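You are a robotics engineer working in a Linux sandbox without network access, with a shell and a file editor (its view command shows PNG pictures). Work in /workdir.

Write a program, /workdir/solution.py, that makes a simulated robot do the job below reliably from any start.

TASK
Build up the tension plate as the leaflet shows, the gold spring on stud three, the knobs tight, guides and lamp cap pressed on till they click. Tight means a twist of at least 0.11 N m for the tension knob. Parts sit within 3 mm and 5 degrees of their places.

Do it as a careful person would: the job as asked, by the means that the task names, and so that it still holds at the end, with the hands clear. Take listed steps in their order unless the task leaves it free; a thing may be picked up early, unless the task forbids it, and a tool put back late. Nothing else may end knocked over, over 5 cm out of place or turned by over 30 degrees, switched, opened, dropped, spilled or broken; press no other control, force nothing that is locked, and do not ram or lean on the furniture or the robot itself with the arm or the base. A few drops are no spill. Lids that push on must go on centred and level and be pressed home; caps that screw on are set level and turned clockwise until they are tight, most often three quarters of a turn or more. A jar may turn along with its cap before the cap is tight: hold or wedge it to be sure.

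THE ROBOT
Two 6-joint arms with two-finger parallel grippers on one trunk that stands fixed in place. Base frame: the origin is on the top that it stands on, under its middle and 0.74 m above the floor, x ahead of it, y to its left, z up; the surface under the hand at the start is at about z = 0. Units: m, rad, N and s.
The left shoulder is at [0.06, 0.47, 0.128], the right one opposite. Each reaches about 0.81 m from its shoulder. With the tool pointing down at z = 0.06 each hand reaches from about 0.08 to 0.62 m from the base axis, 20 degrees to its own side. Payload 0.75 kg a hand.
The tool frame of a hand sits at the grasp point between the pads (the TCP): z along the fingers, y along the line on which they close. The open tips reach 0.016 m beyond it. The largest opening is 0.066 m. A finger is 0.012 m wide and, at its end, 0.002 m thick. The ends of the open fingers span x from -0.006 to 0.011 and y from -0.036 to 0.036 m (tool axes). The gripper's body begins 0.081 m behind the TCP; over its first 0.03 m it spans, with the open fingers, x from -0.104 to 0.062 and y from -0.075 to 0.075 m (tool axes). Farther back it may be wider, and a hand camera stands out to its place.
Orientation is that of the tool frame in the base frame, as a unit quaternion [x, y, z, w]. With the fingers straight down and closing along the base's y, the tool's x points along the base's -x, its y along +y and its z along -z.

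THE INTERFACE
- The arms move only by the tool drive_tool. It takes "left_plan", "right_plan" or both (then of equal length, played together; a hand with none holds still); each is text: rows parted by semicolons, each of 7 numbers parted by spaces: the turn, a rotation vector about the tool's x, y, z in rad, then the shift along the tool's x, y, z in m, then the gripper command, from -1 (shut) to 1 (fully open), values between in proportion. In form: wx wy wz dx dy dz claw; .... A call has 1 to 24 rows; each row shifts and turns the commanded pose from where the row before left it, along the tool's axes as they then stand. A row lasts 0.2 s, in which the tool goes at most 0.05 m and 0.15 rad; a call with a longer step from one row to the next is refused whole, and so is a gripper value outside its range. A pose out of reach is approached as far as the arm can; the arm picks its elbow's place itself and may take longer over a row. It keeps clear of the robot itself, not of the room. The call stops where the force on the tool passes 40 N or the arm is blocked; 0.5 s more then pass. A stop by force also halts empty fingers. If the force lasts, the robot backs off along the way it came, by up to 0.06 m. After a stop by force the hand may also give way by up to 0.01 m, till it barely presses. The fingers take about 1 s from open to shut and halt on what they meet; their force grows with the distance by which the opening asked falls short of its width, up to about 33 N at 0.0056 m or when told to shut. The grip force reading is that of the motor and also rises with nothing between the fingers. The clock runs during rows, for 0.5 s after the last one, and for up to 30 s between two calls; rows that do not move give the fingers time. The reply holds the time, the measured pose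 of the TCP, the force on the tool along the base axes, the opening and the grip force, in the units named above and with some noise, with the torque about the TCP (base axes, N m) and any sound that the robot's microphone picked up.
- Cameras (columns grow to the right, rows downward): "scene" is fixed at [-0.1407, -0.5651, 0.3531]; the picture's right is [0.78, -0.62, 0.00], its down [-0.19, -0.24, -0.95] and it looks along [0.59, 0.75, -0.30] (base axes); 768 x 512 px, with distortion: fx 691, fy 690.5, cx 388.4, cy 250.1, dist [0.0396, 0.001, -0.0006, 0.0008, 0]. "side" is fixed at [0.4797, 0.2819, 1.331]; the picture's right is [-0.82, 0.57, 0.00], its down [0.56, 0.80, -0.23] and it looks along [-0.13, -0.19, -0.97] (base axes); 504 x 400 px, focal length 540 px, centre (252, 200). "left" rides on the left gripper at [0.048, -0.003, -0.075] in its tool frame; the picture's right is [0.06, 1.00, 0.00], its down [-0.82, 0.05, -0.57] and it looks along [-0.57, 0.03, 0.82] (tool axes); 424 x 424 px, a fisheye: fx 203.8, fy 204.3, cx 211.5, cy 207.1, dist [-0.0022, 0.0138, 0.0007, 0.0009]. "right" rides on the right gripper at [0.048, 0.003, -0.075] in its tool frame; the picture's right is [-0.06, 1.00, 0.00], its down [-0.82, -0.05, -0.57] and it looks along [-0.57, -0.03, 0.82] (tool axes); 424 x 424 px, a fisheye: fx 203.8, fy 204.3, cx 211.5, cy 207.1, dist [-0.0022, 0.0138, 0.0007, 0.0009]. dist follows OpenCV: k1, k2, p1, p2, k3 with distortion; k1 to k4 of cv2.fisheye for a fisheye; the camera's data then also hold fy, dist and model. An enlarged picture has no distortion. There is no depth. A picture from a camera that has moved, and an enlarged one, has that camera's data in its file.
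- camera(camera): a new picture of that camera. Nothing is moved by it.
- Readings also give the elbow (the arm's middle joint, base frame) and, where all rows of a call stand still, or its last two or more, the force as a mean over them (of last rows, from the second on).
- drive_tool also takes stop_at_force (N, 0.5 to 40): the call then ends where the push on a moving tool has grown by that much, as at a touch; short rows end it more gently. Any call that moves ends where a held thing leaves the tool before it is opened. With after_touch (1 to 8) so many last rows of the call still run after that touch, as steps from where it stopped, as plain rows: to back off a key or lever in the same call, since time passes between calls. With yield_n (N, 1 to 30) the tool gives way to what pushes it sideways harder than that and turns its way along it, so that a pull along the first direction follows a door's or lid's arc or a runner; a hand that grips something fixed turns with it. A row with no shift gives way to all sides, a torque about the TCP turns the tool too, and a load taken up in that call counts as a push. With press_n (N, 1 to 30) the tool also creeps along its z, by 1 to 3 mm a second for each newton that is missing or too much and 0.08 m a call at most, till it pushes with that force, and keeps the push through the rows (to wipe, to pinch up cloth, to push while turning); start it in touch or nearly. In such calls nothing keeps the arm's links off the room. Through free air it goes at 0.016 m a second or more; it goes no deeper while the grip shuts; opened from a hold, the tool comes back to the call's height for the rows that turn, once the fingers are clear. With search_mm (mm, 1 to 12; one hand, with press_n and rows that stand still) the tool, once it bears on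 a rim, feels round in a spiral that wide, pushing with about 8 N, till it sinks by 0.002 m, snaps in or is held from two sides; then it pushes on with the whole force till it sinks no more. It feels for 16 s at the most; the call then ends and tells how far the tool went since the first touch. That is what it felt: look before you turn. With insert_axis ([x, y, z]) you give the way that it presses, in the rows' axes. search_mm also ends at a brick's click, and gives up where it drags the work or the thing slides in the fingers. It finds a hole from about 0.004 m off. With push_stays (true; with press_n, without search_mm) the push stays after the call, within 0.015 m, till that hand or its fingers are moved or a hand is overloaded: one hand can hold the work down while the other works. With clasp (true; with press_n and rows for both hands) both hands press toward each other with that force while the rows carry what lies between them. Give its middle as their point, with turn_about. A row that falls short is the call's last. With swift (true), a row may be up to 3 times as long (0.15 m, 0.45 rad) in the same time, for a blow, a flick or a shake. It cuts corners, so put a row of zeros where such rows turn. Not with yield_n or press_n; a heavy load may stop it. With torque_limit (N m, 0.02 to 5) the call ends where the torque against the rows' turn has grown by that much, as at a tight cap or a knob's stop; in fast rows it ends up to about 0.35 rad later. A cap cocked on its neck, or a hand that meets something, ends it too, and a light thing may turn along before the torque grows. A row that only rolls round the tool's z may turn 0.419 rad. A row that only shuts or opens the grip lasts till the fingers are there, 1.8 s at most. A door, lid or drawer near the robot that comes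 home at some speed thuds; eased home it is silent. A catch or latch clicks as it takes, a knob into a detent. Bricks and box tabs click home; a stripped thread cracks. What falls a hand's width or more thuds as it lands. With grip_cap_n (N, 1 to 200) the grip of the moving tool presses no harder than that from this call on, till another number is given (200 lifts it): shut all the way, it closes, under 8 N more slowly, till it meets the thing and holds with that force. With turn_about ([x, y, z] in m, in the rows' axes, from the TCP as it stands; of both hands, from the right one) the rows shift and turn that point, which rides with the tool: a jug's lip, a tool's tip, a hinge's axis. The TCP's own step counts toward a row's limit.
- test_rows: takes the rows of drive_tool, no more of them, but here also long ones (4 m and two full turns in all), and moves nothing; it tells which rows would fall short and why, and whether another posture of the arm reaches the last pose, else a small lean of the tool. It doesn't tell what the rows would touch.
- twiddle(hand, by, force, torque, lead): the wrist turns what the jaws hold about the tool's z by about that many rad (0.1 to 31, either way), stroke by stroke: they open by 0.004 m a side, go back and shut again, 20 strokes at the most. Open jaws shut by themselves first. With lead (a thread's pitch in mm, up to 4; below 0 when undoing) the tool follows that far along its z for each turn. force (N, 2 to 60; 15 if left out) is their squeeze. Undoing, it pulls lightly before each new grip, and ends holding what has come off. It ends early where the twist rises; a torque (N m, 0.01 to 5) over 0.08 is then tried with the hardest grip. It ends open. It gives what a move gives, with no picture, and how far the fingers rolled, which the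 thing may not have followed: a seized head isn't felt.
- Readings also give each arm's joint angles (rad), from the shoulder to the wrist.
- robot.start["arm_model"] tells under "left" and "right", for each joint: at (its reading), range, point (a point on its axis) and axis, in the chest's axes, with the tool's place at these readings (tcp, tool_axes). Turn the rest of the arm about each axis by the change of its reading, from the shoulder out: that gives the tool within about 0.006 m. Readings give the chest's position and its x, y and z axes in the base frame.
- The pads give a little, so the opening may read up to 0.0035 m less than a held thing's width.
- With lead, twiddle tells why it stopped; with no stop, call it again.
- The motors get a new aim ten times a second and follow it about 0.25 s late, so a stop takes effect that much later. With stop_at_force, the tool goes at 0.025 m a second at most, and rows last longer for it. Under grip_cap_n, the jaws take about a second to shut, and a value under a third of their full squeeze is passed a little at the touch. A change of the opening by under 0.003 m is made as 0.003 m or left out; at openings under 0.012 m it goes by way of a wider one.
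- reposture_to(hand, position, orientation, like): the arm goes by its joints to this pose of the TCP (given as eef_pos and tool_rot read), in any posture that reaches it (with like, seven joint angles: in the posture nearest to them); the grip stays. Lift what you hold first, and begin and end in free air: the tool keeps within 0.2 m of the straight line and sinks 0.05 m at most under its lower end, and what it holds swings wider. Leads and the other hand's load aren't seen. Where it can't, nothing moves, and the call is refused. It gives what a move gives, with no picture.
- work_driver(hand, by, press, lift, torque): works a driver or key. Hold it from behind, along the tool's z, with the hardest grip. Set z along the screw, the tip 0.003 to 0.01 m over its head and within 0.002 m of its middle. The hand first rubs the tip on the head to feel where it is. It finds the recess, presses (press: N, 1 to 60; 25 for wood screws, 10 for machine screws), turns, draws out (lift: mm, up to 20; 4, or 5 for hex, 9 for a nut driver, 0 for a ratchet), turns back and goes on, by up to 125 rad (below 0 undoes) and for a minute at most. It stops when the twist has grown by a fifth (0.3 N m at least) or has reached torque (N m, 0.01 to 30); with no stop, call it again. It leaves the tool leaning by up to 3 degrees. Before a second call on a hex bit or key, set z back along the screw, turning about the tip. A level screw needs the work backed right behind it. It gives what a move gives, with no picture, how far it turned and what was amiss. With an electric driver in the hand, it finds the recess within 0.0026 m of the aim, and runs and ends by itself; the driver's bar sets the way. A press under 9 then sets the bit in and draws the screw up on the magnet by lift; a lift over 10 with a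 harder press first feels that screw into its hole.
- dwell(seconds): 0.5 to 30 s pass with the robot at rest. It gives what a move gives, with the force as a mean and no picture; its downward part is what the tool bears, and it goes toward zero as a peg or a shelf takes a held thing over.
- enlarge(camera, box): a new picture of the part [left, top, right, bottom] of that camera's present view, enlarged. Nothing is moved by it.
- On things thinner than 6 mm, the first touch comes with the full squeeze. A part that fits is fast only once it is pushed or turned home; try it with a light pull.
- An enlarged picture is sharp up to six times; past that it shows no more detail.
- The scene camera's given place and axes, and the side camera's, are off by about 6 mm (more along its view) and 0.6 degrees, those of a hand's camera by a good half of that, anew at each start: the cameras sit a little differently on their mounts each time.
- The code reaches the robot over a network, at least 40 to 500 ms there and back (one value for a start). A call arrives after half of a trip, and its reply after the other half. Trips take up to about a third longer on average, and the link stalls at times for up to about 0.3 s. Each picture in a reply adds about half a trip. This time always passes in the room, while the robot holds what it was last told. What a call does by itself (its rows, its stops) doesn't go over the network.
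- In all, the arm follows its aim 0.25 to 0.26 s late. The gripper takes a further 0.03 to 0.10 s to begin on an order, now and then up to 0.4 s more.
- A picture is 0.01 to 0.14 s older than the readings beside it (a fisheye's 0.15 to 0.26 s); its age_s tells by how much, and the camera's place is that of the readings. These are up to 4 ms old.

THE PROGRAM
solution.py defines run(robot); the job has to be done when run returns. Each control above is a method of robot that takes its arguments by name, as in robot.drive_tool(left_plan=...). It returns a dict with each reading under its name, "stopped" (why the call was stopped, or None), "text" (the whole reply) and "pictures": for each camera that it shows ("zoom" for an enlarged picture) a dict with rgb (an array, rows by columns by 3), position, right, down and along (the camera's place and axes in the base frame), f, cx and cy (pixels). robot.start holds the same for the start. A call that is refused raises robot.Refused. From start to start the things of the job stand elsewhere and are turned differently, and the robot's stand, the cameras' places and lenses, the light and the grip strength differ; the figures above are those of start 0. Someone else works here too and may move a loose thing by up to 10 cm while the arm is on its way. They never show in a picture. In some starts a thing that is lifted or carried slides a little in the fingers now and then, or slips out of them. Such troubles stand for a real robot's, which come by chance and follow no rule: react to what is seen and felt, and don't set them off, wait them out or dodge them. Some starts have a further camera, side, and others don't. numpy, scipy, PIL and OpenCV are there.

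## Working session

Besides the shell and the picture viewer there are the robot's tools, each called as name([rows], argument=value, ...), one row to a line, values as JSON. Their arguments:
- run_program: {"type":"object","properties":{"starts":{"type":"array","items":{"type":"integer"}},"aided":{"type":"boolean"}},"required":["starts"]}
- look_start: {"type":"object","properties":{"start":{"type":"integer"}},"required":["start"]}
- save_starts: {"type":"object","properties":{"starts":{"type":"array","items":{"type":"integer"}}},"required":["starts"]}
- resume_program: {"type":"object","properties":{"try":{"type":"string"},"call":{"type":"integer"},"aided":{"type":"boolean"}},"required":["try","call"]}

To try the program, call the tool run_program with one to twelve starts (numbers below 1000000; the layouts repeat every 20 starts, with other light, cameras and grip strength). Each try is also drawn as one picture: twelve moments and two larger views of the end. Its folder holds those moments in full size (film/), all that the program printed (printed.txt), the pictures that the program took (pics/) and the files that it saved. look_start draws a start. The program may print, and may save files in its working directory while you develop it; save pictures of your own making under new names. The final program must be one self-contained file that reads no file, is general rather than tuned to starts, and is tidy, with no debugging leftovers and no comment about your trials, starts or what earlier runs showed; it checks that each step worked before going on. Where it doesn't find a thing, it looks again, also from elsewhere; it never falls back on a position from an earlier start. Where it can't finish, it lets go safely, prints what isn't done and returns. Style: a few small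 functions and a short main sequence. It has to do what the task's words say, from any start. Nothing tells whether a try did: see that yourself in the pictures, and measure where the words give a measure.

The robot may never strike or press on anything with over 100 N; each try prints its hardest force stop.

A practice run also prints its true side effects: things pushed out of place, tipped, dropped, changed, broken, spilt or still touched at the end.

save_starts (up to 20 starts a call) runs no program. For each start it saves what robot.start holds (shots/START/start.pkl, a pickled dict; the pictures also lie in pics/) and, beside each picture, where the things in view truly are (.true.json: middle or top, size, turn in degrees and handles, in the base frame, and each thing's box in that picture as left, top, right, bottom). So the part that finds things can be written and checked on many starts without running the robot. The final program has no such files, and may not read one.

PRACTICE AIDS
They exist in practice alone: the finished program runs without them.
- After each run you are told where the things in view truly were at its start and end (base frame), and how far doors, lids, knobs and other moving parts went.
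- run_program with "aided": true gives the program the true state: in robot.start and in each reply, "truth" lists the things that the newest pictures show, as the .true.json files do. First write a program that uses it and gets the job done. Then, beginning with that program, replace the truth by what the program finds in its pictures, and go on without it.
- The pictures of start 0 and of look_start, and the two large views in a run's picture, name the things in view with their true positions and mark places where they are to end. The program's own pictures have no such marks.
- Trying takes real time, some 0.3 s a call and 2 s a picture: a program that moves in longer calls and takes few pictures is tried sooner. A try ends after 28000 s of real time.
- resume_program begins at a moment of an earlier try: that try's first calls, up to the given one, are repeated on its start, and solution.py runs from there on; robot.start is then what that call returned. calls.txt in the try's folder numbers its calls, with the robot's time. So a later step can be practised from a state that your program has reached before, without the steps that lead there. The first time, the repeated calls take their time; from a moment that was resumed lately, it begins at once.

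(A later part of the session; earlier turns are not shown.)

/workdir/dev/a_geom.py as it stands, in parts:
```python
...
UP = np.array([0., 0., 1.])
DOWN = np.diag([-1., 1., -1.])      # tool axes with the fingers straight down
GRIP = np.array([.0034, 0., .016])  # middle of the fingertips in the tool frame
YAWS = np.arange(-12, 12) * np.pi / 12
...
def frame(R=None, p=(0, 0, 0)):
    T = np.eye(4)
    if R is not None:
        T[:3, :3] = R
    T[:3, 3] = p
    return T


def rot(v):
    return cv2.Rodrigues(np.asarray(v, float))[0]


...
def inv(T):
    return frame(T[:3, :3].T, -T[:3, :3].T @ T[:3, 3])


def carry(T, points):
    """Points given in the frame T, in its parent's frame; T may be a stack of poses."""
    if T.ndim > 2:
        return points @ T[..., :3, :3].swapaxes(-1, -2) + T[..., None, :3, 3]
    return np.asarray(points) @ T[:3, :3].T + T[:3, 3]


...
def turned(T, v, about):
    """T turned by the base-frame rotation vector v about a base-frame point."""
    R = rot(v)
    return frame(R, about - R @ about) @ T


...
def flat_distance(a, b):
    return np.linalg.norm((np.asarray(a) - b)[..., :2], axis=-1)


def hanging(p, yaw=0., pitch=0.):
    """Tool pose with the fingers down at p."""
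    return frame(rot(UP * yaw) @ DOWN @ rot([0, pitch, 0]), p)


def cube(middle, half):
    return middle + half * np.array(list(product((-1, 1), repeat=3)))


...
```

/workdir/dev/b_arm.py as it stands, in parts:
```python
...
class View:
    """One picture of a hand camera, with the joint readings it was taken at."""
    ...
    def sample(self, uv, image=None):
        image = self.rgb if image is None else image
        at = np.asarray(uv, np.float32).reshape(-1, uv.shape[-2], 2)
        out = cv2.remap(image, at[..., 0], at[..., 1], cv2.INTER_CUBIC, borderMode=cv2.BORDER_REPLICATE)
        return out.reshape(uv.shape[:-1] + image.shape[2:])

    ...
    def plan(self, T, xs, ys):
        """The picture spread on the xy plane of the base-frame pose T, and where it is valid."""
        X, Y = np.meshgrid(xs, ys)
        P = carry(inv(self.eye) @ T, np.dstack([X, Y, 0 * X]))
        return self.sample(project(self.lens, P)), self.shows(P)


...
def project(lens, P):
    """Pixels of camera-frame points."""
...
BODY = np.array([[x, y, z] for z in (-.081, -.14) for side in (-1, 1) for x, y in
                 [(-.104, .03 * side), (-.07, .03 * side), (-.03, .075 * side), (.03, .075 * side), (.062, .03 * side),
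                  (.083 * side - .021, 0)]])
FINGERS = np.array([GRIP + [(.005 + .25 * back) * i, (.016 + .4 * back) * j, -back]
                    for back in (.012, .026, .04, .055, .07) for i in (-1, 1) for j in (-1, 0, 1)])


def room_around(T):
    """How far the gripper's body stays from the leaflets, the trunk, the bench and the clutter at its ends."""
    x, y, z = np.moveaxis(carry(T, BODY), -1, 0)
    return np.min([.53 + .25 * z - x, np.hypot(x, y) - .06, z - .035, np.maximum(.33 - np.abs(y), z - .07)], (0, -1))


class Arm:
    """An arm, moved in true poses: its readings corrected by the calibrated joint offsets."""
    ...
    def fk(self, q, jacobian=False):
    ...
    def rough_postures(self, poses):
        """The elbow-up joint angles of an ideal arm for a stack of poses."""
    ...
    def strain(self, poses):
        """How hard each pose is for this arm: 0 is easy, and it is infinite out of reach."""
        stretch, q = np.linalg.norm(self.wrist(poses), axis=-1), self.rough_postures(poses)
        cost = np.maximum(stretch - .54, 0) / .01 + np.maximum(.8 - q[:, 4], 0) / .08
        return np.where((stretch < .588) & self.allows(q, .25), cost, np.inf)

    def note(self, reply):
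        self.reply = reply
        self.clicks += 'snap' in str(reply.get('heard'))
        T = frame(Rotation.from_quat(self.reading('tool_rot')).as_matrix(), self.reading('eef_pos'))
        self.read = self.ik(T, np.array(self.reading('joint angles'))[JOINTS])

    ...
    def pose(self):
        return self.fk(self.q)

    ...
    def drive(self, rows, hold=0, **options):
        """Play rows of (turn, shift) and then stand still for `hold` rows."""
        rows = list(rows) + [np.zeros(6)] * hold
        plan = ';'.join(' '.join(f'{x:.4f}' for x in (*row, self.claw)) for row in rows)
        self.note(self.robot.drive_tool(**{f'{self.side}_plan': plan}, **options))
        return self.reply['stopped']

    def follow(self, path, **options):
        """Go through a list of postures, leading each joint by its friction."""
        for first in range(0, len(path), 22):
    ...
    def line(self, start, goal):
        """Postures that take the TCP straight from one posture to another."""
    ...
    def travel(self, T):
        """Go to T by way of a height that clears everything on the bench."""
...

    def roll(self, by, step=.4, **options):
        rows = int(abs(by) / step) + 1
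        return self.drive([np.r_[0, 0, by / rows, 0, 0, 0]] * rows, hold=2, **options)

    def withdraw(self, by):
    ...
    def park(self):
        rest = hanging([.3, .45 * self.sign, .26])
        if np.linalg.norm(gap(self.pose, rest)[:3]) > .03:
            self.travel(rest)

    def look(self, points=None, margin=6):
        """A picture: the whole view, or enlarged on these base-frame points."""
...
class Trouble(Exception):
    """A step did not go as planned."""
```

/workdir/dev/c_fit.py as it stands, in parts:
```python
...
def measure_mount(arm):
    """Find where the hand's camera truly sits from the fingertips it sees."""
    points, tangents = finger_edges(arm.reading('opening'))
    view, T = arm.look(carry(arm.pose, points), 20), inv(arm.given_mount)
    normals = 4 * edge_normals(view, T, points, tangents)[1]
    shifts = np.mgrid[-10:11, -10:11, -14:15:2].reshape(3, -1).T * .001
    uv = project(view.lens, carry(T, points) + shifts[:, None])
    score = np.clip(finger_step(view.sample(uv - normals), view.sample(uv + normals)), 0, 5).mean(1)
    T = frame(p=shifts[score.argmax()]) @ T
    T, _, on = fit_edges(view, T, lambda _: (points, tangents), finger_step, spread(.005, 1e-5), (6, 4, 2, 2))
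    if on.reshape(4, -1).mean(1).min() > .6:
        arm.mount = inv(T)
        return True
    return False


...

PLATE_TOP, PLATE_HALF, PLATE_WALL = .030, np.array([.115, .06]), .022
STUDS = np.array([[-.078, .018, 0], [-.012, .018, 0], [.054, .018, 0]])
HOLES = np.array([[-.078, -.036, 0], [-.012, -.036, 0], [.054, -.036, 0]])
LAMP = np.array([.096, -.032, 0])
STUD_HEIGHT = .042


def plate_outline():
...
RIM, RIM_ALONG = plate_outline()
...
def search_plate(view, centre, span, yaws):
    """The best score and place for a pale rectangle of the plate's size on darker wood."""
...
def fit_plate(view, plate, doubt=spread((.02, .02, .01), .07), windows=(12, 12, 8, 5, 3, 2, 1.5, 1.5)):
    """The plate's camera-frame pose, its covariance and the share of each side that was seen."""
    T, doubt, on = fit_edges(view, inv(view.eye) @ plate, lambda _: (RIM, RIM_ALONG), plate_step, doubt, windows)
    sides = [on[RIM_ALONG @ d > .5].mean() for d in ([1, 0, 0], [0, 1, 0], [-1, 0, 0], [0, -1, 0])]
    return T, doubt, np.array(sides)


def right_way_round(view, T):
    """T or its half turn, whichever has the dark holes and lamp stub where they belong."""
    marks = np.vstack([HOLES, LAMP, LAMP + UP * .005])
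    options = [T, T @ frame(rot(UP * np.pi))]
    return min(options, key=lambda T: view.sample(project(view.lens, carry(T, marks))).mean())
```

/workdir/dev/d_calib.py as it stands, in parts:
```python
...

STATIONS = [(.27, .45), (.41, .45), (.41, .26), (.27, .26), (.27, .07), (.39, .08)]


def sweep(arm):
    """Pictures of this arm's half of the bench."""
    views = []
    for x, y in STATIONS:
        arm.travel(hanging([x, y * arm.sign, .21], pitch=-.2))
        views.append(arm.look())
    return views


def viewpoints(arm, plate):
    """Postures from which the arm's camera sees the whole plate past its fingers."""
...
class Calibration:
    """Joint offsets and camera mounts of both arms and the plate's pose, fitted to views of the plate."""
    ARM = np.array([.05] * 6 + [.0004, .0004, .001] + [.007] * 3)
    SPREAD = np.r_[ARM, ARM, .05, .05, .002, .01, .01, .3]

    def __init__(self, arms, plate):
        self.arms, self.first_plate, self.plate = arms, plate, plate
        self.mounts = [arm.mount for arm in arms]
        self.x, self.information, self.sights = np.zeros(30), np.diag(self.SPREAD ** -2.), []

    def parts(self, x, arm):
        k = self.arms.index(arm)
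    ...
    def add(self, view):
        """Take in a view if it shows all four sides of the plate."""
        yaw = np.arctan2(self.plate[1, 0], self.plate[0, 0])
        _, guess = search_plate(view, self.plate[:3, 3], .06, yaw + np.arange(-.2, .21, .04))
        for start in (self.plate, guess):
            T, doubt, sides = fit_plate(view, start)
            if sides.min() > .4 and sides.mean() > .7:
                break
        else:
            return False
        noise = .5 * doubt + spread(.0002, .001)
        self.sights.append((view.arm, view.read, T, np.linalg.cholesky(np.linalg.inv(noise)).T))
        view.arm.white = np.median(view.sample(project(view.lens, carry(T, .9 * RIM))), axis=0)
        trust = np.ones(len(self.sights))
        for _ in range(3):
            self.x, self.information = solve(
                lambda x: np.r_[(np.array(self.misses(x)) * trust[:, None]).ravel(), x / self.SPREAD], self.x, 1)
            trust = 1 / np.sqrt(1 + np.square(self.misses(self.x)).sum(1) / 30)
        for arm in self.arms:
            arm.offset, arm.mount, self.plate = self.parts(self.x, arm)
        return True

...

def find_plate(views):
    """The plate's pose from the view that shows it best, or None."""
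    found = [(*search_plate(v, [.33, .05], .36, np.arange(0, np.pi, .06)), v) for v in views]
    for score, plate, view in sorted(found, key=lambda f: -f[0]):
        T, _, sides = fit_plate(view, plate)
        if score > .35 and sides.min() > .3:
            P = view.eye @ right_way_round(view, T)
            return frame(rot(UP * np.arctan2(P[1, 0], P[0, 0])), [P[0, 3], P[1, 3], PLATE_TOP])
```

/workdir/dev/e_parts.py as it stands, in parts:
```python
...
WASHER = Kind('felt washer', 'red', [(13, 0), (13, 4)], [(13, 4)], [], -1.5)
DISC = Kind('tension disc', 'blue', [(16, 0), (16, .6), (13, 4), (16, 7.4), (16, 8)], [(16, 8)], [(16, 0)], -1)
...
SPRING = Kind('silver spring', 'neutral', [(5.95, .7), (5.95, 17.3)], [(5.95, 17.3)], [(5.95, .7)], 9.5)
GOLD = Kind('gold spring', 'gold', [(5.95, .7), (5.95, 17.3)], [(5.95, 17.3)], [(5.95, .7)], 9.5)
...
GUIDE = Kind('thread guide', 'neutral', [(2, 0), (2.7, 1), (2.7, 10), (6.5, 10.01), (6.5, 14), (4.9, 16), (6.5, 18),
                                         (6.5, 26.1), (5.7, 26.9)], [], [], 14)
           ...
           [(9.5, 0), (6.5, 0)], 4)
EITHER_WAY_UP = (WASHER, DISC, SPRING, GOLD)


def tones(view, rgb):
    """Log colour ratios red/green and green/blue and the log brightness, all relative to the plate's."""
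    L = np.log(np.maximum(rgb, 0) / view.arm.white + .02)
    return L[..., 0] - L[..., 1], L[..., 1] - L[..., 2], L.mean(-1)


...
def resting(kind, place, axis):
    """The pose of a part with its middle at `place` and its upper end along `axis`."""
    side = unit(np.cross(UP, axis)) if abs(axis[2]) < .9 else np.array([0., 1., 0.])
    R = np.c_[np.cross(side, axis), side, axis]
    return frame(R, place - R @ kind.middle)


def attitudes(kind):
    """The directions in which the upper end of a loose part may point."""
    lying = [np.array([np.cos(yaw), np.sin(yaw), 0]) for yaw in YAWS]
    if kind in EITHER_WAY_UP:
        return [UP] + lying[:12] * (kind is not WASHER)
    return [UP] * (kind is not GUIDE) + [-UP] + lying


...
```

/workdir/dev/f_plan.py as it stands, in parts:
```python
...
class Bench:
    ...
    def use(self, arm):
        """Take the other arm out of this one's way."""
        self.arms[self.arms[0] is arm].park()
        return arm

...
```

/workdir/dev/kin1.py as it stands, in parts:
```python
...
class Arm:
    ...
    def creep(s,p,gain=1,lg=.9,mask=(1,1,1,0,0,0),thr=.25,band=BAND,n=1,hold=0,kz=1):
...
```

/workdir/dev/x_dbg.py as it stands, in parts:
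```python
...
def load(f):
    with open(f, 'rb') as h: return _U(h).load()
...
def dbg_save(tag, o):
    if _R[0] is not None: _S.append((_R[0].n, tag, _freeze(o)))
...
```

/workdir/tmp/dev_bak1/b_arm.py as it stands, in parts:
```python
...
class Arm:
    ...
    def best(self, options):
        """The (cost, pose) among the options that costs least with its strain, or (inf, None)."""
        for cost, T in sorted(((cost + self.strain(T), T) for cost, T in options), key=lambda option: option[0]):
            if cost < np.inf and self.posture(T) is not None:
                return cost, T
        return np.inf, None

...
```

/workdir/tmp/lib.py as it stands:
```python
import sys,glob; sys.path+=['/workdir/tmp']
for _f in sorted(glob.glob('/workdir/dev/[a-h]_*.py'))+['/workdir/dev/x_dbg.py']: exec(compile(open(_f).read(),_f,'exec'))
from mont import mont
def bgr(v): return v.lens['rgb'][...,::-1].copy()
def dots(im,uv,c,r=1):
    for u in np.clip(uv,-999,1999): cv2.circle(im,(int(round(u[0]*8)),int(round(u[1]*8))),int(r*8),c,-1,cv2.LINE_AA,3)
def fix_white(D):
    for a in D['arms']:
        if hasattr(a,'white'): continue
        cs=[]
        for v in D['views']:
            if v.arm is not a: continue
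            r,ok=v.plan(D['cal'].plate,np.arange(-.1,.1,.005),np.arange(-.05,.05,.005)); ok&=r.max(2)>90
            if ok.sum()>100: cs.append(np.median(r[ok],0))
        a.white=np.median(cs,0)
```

```bash
cd /workdir && python3 - <<'E'
import re
def sub(f, a, b, n=1):
    s = open(f).read(); assert s.count(a) >= 1, (f, a); open(f, 'w').write(s.replace(a, b) if n == 0 else s.replace(a, b, n))
# ---- arm
f = 'dev/b_arm.py'
sub(f, '''FINGERS = np.array([GRIP + [(.005 + .25 * back) * i, (.016 + .4 * back) * j, -back]
                    for back in (.012, .026, .04, .055, .07) for i in (-1, 1) for j in (-1, 0, 1)])

''', '''

def finger_points(opening, backs):
    """Points on the outside of the fingers at these distances from their tips, in the tool frame."""
    return np.array([GRIP + [(.005 + .25 * back) * i, (opening / 2 + .002 + .4 * back) * j, -back]
                     for back in backs for i in (-1, 1) for j in (-1, 0, 1)])

''')
sub(f, '''        self.note(self.robot.drive_tool(**{f'{self.side}_plan': plan}, **options))
        return self.reply['stopped']
''', '''        self.note(self.robot.drive_tool(**{f'{self.side}_plan': plan}, **options))
        if self.load is not None and 'left the tool' in str(self.reply['stopped']):
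            raise Trouble(f'a part slipped out of the {self.side} hand')
        return self.reply['stopped']
''')
sub(f, '''    def roll(self, by, step=.4, **options):
        rows = int(abs(by) / step) + 1
        return self.drive([np.r_[0, 0, by / rows, 0, 0, 0]] * rows, hold=2, **options)
''', '''    def creep(self, force, way, **options):
        """Creep along a base-frame direction until the hand bears with this force."""
        self.lead = np.zeros(6)
        self.drive([], hold=8, press_n=force, insert_axis=(way @ self.pose[:3, :3]).tolist(), **options)

    def roll(self, by, step=.4, sink=0., **options):
        rows = int(abs(by) / step) + 1
        return self.drive([np.r_[0, 0, by, 0, 0, sink] / rows] * rows, hold=2, **options)
''')
# ---- fit
f = 'dev/c_fit.py'
sub(f, '''def right_way_round(view, T):
    """T or its half turn, whichever has the dark holes and lamp stub where they belong."""
    marks = np.vstack([HOLES, LAMP, LAMP + UP * .005])
    options = [T, T @ frame(rot(UP * np.pi))]
    return min(options, key=lambda T: view.sample(project(view.lens, carry(T, marks))).mean())
''', '''def right_way_round(view, T):
    """T or its half turn, whichever has the dark holes and lamp stub where they belong."""
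    marks = np.vstack([HOLES, LAMP, LAMP + UP * .005])
    options = [T, T @ frame(rot(UP * np.pi))]
    return min(options, key=lambda T: view.sample(project(view.lens, carry(T, marks))).mean())


def heading(T):
    return np.arctan2(T[1, 0], T[0, 0])


def rim_in_view(arm, plate, poses):
    """For each tool pose, the share of the plate's long and short sides that its camera sees past the fingers."""
    P = np.array([carry(inv(T @ arm.mount) @ plate, RIM) for T in poses])
    u, v = np.moveaxis(project(arm.lens, P) - [arm.lens['cx'], arm.lens['cy']], -1, 0)
    seen = (np.hypot(u, v) < 195) & (v < -10)
    sides = np.array([seen[:, RIM_ALONG @ d > .5].mean(1) for d in SIDES])
    return np.minimum(sides[::2].max(0), sides[1::2].max(0))
''')
sub(f, '''    sides = [on[RIM_ALONG @ d > .5].mean() for d in ([1, 0, 0], [0, 1, 0], [-1, 0, 0], [0, -1, 0])]
    return T, doubt, np.array(sides)''', '''    return T, doubt, np.array([on[RIM_ALONG @ d > .5].mean() for d in SIDES])''')
sub(f, '''STUD_HEIGHT = .042
''', '''STUD_HEIGHT = .042
SIDES = np.array([[1, 0, 0], [0, 1, 0], [-1, 0, 0], [0, -1, 0]])
''')
sub(f, "PLATE_TOP, PLATE_HALF, PLATE_WALL = .030, np.array([.115, .06]), .022", "PLATE_TOP, PLATE_HALF = .030, np.array([.115, .06])")
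sub(f, '''    """Find where the hand's camera truly sits from the fingertips it sees."""''', '''    """Find where the hand's camera truly sits from the fingertips it sees; tells whether they were clear."""''')
# ---- calibration
f = 'dev/d_calib.py'
sub(f, '''STATIONS = [(.27, .45), (.41, .45), (.41, .26), (.27, .26), (.27, .07), (.39, .08)]


def sweep(arm):
    """Pictures of this arm's half of the bench."""
    views = []
    for x, y in STATIONS:
        arm.travel(hanging([x, y * arm.sign, .21], pitch=-.2))
        views.append(arm.look())
    return views
''', '''STATIONS = [(.27, .45, .21, 0), (.41, .45, .21, -.2), (.41, .26, .21, -.2), (.39, .08, .21, -.2), (.31, .12, .23, -.1),
            (.24, .07, .22, .15), (.27, .26, .21, .1)]


def sweep(arm):
    """Pictures of this arm's half of the bench. The camera's mount is measured on the way if it is not yet known."""
    views, arm.claw = [], 1.
    for x, y, z, pitch in STATIONS:
        arm.travel(hanging([x, y * arm.sign, z], pitch=pitch))
        views.append(arm.look())
        if arm.mount is arm.given_mount and pitch >= 0:
            measure_mount(arm)
    return views
''')
sub(f, ".05, .05, .002, .01, .01, .3]", ".05, .05, .003, .02, .02, .3]")
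sub(f, '''        yaw = np.arctan2(self.plate[1, 0], self.plate[0, 0])
        _, guess = search_plate(view, self.plate[:3, 3], .06, yaw + np.arange(-.2, .21, .04))
''', '''        _, guess = search_plate(view, self.plate[:3, 3], .06, heading(self.plate) + np.arange(-.2, .21, .04))
''')
s = open(f).read()
s = s[:s.index('def find_plate')] + '''def find_plate(bench, views):
    """The plate's rough pose from the view that shows it best. If none shows all of it, it is looked at anew."""
    for attempt in range(6):
        found = [(*search_plate(view, [.3, .05], .36, np.arange(0, np.pi, .06)), view) for view in views]
        found.sort(key=lambda f: -f[0])
        for score, plate, view in found:
            T, _, sides = fit_plate(view, plate)
            if score > .35 and sides.min() > .3:
                P = view.eye @ right_way_round(view, T)
                return frame(rot(UP * heading(P)), [P[0, 3], P[1, 3], PLATE_TOP])
        arm, views = bench.use(bench.arms[attempt % 2]), []
        for q in viewpoints(arm, found[0][1])[attempt::20]:
            arm.travel(arm.fk(q))
            views.append(arm.look())
        views.append(found[0][2])
    raise Trouble('the plate was not found')
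'''
open(f, 'w').write(s)
E
grep -n "PLATE_WALL\|FINGERS" dev/[a-h]_*.py
```

```text
dev/f_plan.py:29:        room, tips, P = room_around(poses), carry(poses, GRIP[None])[:, 0], carry(poses, np.vstack([BODY, FINGERS]))
```

```bash
cd /workdir && python3 - <<'E'
def sub(f, a, b):
    s = open(f).read(); assert s.count(a) == 1, (f, a); open(f, 'w').write(s.replace(a, b))
sub('dev/d_calib.py', "if arm.mount is arm.given_mount and pitch >= 0:", "if arm.mount is arm.given_mount and x < .4 and y < .3:")
sub('dev/c_fit.py', '''    if on.reshape(4, -1).mean(1).min() > .6:
        arm.mount = inv(T)
        return True
    return False
''', '''    if on.reshape(4, -1).mean(1).min() > .6:
        arm.mount = inv(T)
''')
sub('dev/c_fit.py', "it sees; tells whether they were clear.", "it sees, if they are clear enough.")
E
cat > dev/f_plan.py <<'E'
# ---------------------------------------------------------------- planning

DEGREES = np.arange(-180, 180, 5)
PITCHES = np.array([frame(DOWN @ rot([0, pitch, 0])) for pitch in np.radians(DEGREES)])
SPINS = np.array([frame(rot(UP * yaw)) for yaw in YAWS])
POOR_VIEW = np.maximum(-DEGREES, 0) / 4  # the cost of fitting a part with the camera on the low side
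RELAY_COST = 7
TRAY_HALF, TRAY_TOP = np.array([.105, .093]), .021
HAND_POINTS = np.vstack([BODY, finger_points(.028, (.012, .026, .04, .055, .07))])
Route = namedtuple('Route', 'cost picker grip fitter pitch')


class Bench:
    """The arms and what is known of the things around them."""

    def __init__(self, robot):
        self.arms = [Arm(robot, 'left'), Arm(robot, 'right')]
        self.plate = None
        self.trays = []  # poses of the boards that the parts come on
        self.loose = []  # (kind, place) of the parts still to be fitted
        self.snags = []  # tool poses that something unseen stood in the way of

    def use(self, arm):
        """Take the other arm out of this one's way."""
        self.arms[self.arms[0] is arm].park()
        return arm

    def clearance(self, poses):
        """How far the hand stays from everything but the thing between its fingers."""
        posts = [(*p[:2], .018, .086) for p in carry(self.plate, STUDS)]
        posts += [(*p[:2], .012, .05) for p in carry(self.plate, [*HOLES, LAMP])]
        posts += [(*p[:2], kind.radius + .004, p[2] + .014) for kind, p in self.loose]
        room, tips, P = room_around(poses), carry(poses, GRIP[None])[:, 0], carry(poses, HAND_POINTS)
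        for x, y, radius, top in posts:
            gaps = np.maximum(np.hypot(P[..., 0] - x, P[..., 1] - y) - radius, P[..., 2] - top).min(1)
            room = np.minimum(room, np.where(flat_distance(tips, [x, y, 0]) < .02, 1, gaps))
        return room

    def crowding(self, poses, opening):
        """The cost of having the open fingers near the side of the plate or a tray, or where they snagged before."""
        points, cost = finger_points(opening, np.arange(0, .03, .004)), np.zeros(poses.shape[:-2])
        for slab, half in [(self.plate, PLATE_HALF)] + [(tray, TRAY_HALF) for tray in self.trays]:
            P = carry(inv(slab) @ poses, points)
            beside = (np.abs(P[..., :2].mean(-2)) > half).any(-1) & (P[..., 2].min(-1) < 0)
            room = np.maximum((np.abs(P[..., :2]) - half).max(-1), P[..., 2]).min(-1)
            cost += beside * np.maximum(.005 - room, 0) ** 2 / .001 ** 2
        for snag in self.snags:
            cost += 100 * (np.linalg.norm(carry(poses, GRIP[None])[..., 0, :] - carry(snag, GRIP), axis=-1) < .006)
        return cost

    def cost(self, arm, poses):
        """How awkward each of these tool poses is: 0 is easy, and it is infinite if it can't be taken."""
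        flat = poses.reshape(-1, 4, 4)
        slope = np.abs(flat[:, 2, 1])
        cost = np.where((slope < .3) & (lean(flat) < .72), (lean(flat) + slope) / .1, np.inf)
        some = cost < np.inf
        if some.any():
            room = self.clearance(flat[some])
            cost[some] += arm.strain(flat[some]) + np.where(room < 0, np.inf, np.maximum(.015 - room, 0) / .003)
        return cost.reshape(poses.shape[:-2])

    def easiest(self, arm, poses, extra=0):
        cost = self.cost(arm, poses) + extra
        if cost.min() == np.inf:
            raise Trouble(f'the {arm.side} arm finds no way to reach there')
        return poses.reshape(-1, 4, 4)[cost.argmin()]

    def pivot(self, place, height, roll, upright):
        """An arm and a pose at this height over a place in which it can roll its wrist so far both ways.
        The hand leans the less for it, the greater `upright` is."""
        leans = [np.zeros(3)] + [by * np.array([np.cos(a), np.sin(a), 0])
                                 for by in (.04, .08, .12, .16, .22, .3, .45, .6) for a in YAWS[::2]]
        poses = np.array([turned(hanging(place, yaw), by, place) for by in leans for yaw in YAWS]) @ frame(p=-height * UP)
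        rolled = poses[:, None] @ np.array([frame(rot(UP * by)) for by in np.linspace(-roll, roll, 9)])
        free = self.clearance(rolled.reshape(-1, 4, 4)).reshape(-1, 9).min(1) > .003
        cost = np.array([np.where(free & (np.abs(arm.rough_postures(poses)[:, 5]) < 2.85 - roll), arm.strain(poses), np.inf)
                         + lean(poses) * upright + flat_distance(place, arm.shoulder) for arm in self.arms])
        if cost.min() == np.inf:
            raise Trouble('no hand can turn above a part')
        k, best = np.unravel_index(cost.argmin(), cost.shape)
        return self.use(self.arms[k]), poses[best]


def lean(poses):
    return np.arccos(np.clip(-poses[..., 2, 2], -1, 1))


def is_lying(pose):
    return abs(pose[2, 2]) < .7


def lowest_tip(poses, opening):
    """The height of the lowest corner of the fingertips."""
    return carry(poses, cube(GRIP, np.array([.005, opening / 2, 0])))[..., 2].min(-1)


def pick_opening(kind, pose):
    return kind.opening - .008 * is_lying(pose)


def grips_at(height):
    """Tool poses in a part's frame with the fingertips on its axis, by their pitch to it and their turn about it."""
    return frame(p=UP * height) @ SPINS @ PITCHES[:, None] @ frame(p=-GRIP)


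def grips(kind, pose):
    """Tool poses that take a resting part. The first of them, one row for each pitch, leave the upper end of a part
    that is not upright free for the other hand; a lying part can also be taken farther up."""
    lying, rows = is_lying(pose), []
    for hold in (.001, .5 * kind.height, .85 * kind.height) if lying else [kind.hold if pose[2, 2] > 0 else .0065]:
        rows.append(pose @ grips_at(hold))
        rows[-1][..., 2, 3] += carry(pose, UP * hold)[2] - .004 * lying - lowest_tip(rows[-1], pick_opening(kind, pose))
    return np.vstack(rows)


def grip_costs(bench, kind, pose):
    """The cost of the easiest grip in each row, for both arms."""
    poses = grips(kind, pose)
    extra = np.where(lean(poses) < .62, bench.crowding(poses, pick_opening(kind, pose)), np.inf)
    return np.array([(bench.cost(arm, poses) + extra).min(1) for arm in bench.arms])


def route(bench, take, put, one_grip):
    """The cheapest way with these grip costs: in one grip, or else from hand to hand."""
    if one_grip:
        k, row = np.unravel_index((take + put).argmin(), take.shape)
        return Route((take + put).min(), bench.arms[k], row, bench.arms[k], row)
    take = take[:, :len(PITCHES)]
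    ways = [Route(take[k].min() + put[1 - k].min(), bench.arms[k], take[k].argmin(), bench.arms[1 - k], put[1 - k].argmin())
            for k in (0, 1)]
    return min(ways, key=lambda way: way.cost)


def stages(kind, spots, axes):
    """Poses in which a part rests on these spots with its upper end along these axes."""
    return [resting(kind, spot + UP * (kind.height / 2 if axis[2] else kind.radius), axis) for spot in spots for axis in axes]


def relay(bench, kind, pose, take, put, spots):
    """The cheapest way to a set-down on one of the spots, counting the way on from there, and the pose at the spot."""
    options = []
    for stage in stages(kind, spots, LYING[::4] if is_lying(pose) else [pose[:3, 2]]):
        between = grip_costs(bench, kind, stage)
        way, onward = route(bench, take, between, True), route(bench, between, put, stage[2, 2] > .7)
        options.append((way._replace(cost=way.cost + RELAY_COST + onward.cost), stage))
    return options


def free_spots(arm):
    """Some places in the middle of the bench where the wood is bare and flat."""
    grid, spots = np.arange(-.2, .2, .002), []
    plane = frame(p=[.28, 0, .01])
    arm.travel(hanging([.28, .048 * arm.sign, .255], arm.sign * np.pi / 2))
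    view = arm.look()
    rgb, valid = view.plan(plane, grid, grid)
    a, b, light = tones(view, cv2.GaussianBlur(rgb, (0, 0), .8))
    step = sum(cv2.morphologyEx(t, cv2.MORPH_GRADIENT, np.ones((4, 4))) for t in (a, b, .4 * light))
    bare = valid & (step < .12) & (a + b > .12)
    room = cv2.distanceTransform(bare.astype(np.uint8), cv2.DIST_L2, 5) * .002
    X, Y = np.meshgrid(grid, grid)
    places = carry(plane, np.dstack([X, Y, 0 * X - .004]))
    room *= (places[..., 0] > .14) & (places[..., 0] < .44)
    dbg_save('spots', (view, rgb, step, room.copy()))
    while room.max() > .026 and len(spots) < 12:
        spots.append(places.reshape(-1, 3)[room.argmax()].copy())
        room *= flat_distance(places, spots[-1]) > .04
    return spots


def meeting(giver, taker, kind, pitch):
    """Where the giver should hold the part for the taker, and the taker's grip in the part's frame."""
    holds = grips_at(kind.hold)[pitch]
    R = (giver.load @ holds)[:, :3, :3]
    misfit = np.abs(R[:, 1, 1]) if kind.radius > .009 else 1 - np.abs(R[:, 1, 1]) + np.maximum(R[:, 2, 0], 0)
    turns = np.array([frame(R) for R in Rotation.random(4000, random_state=0).as_matrix()])
    best = (np.inf, None, None)
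    for hold, x, y in product(holds[misfit < misfit.min() + .02], (.24, .3, .36), (-.06, 0, .06)):
        gives = frame(p=[x, y, .22]) @ turns @ frame(p=-GRIP)
        takes = gives @ giver.load @ hold
        cost = 2 * lean(takes) / .1 + lean(gives) / .1
        for arm, poses in ((giver, gives), (taker, takes), (taker, takes @ frame(p=-.1 * UP))):
            apart = (poses[:, 1, 2] * arm.sign < .05) & (room_around(poses) > .04)
            cost += np.where(apart, arm.strain(poses), np.inf)
        if cost.min() < best[0]:
            best = (cost.min(), gives[cost.argmin()], hold)
    if best[0] == np.inf:
        raise Trouble(f'the hands find no way to pass on the {kind.name}')
    return best[1:]


E
python3 - <<'E'
def sub(f, a, b):
    s = open(f).read(); assert s.count(a) == 1, (f, a); open(f, 'w').write(s.replace(a, b))
f='dev/e_parts.py'
sub(f,'''    lying = [np.array([np.cos(yaw), np.sin(yaw), 0]) for yaw in YAWS]
    if kind in EITHER_WAY_UP:
        return [UP] + lying[:12] * (kind is not WASHER)
    return [UP] * (kind is not GUIDE) + [-UP] + lying
''','''    if kind in EITHER_WAY_UP:
        return [UP] + LYING[:12] * (kind is not WASHER)
    return [UP] * (kind is not GUIDE) + [-UP] + LYING
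''')
sub(f,'''EITHER_WAY_UP = (WASHER, DISC, SPRING, GOLD)
''','''EITHER_WAY_UP = (WASHER, DISC, SPRING, GOLD)
LYING = [np.array([np.cos(yaw), np.sin(yaw), 0]) for yaw in YAWS]
''')
E
cat > tmp/q3.py <<'E'
exec(open('tmp/lib.py').read())
B=load('runs/028_start7/state102.pkl')
for k,p in B.loose: print(k.name,p*1e3)
import json
a=B.arms[1]; ims=[]
for f in ('016_right','033_left'):
    J=json.load(open(f'runs/028_start7/pics/{f}.json')); J['rgb']=cv2.imread(f'runs/028_start7/pics/{f}.png')[...,::-1].copy()
    a=B.arms[f.endswith('right')]; a.read=a.home.copy(); v=View(a,J)
    y0=-.3 if a.sign<0 else .15
    g=np.arange(0,.36,.0005); im,_=v.plan(frame(p=[.15,y0,.021]),g,g); im=im[...,::-1].clip(0,255).astype(np.uint8).copy()
    for t in range(0,720,100): cv2.line(im,(t,0),(t,720),(0,255,0),1); cv2.line(im,(0,t),(720,t),(0,255,0),1)
    ims.append(im)
cv2.imwrite('tmp/o.png',np.hstack(ims))
E
python3 tmp/q3.py
```

```text
silver spring [345.37 -58.79  20.  ]
tension disc [366.38 409.02  20.  ]
tension disc [360.47 287.67  20.  ]
lamp cap [247.98 220.05  20.  ]
gold spring [ 341.27 -123.86   20.  ]
silver spring [ 339.03 -181.79   20.  ]
spring seat [433.72 285.42  20.  ]
felt washer [298.56 413.64  20.  ]
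felt washer [292.48 291.05  20.  ]
spring seat [439.88 405.52  20.  ]
tension disc [363.88 344.52  20.  ]
tension knob [418.37 -62.29  20.  ]
tension knob [ 412.28 -184.54   20.  ]
tension knob [ 415.27 -127.49   20.  ]
thread guide [437.43 164.7   20.  ]
felt washer [295.56 349.64  20.  ]
spring seat [436.88 340.02  20.  ]
thread guide [445.87 -33.29  20.  ]
```

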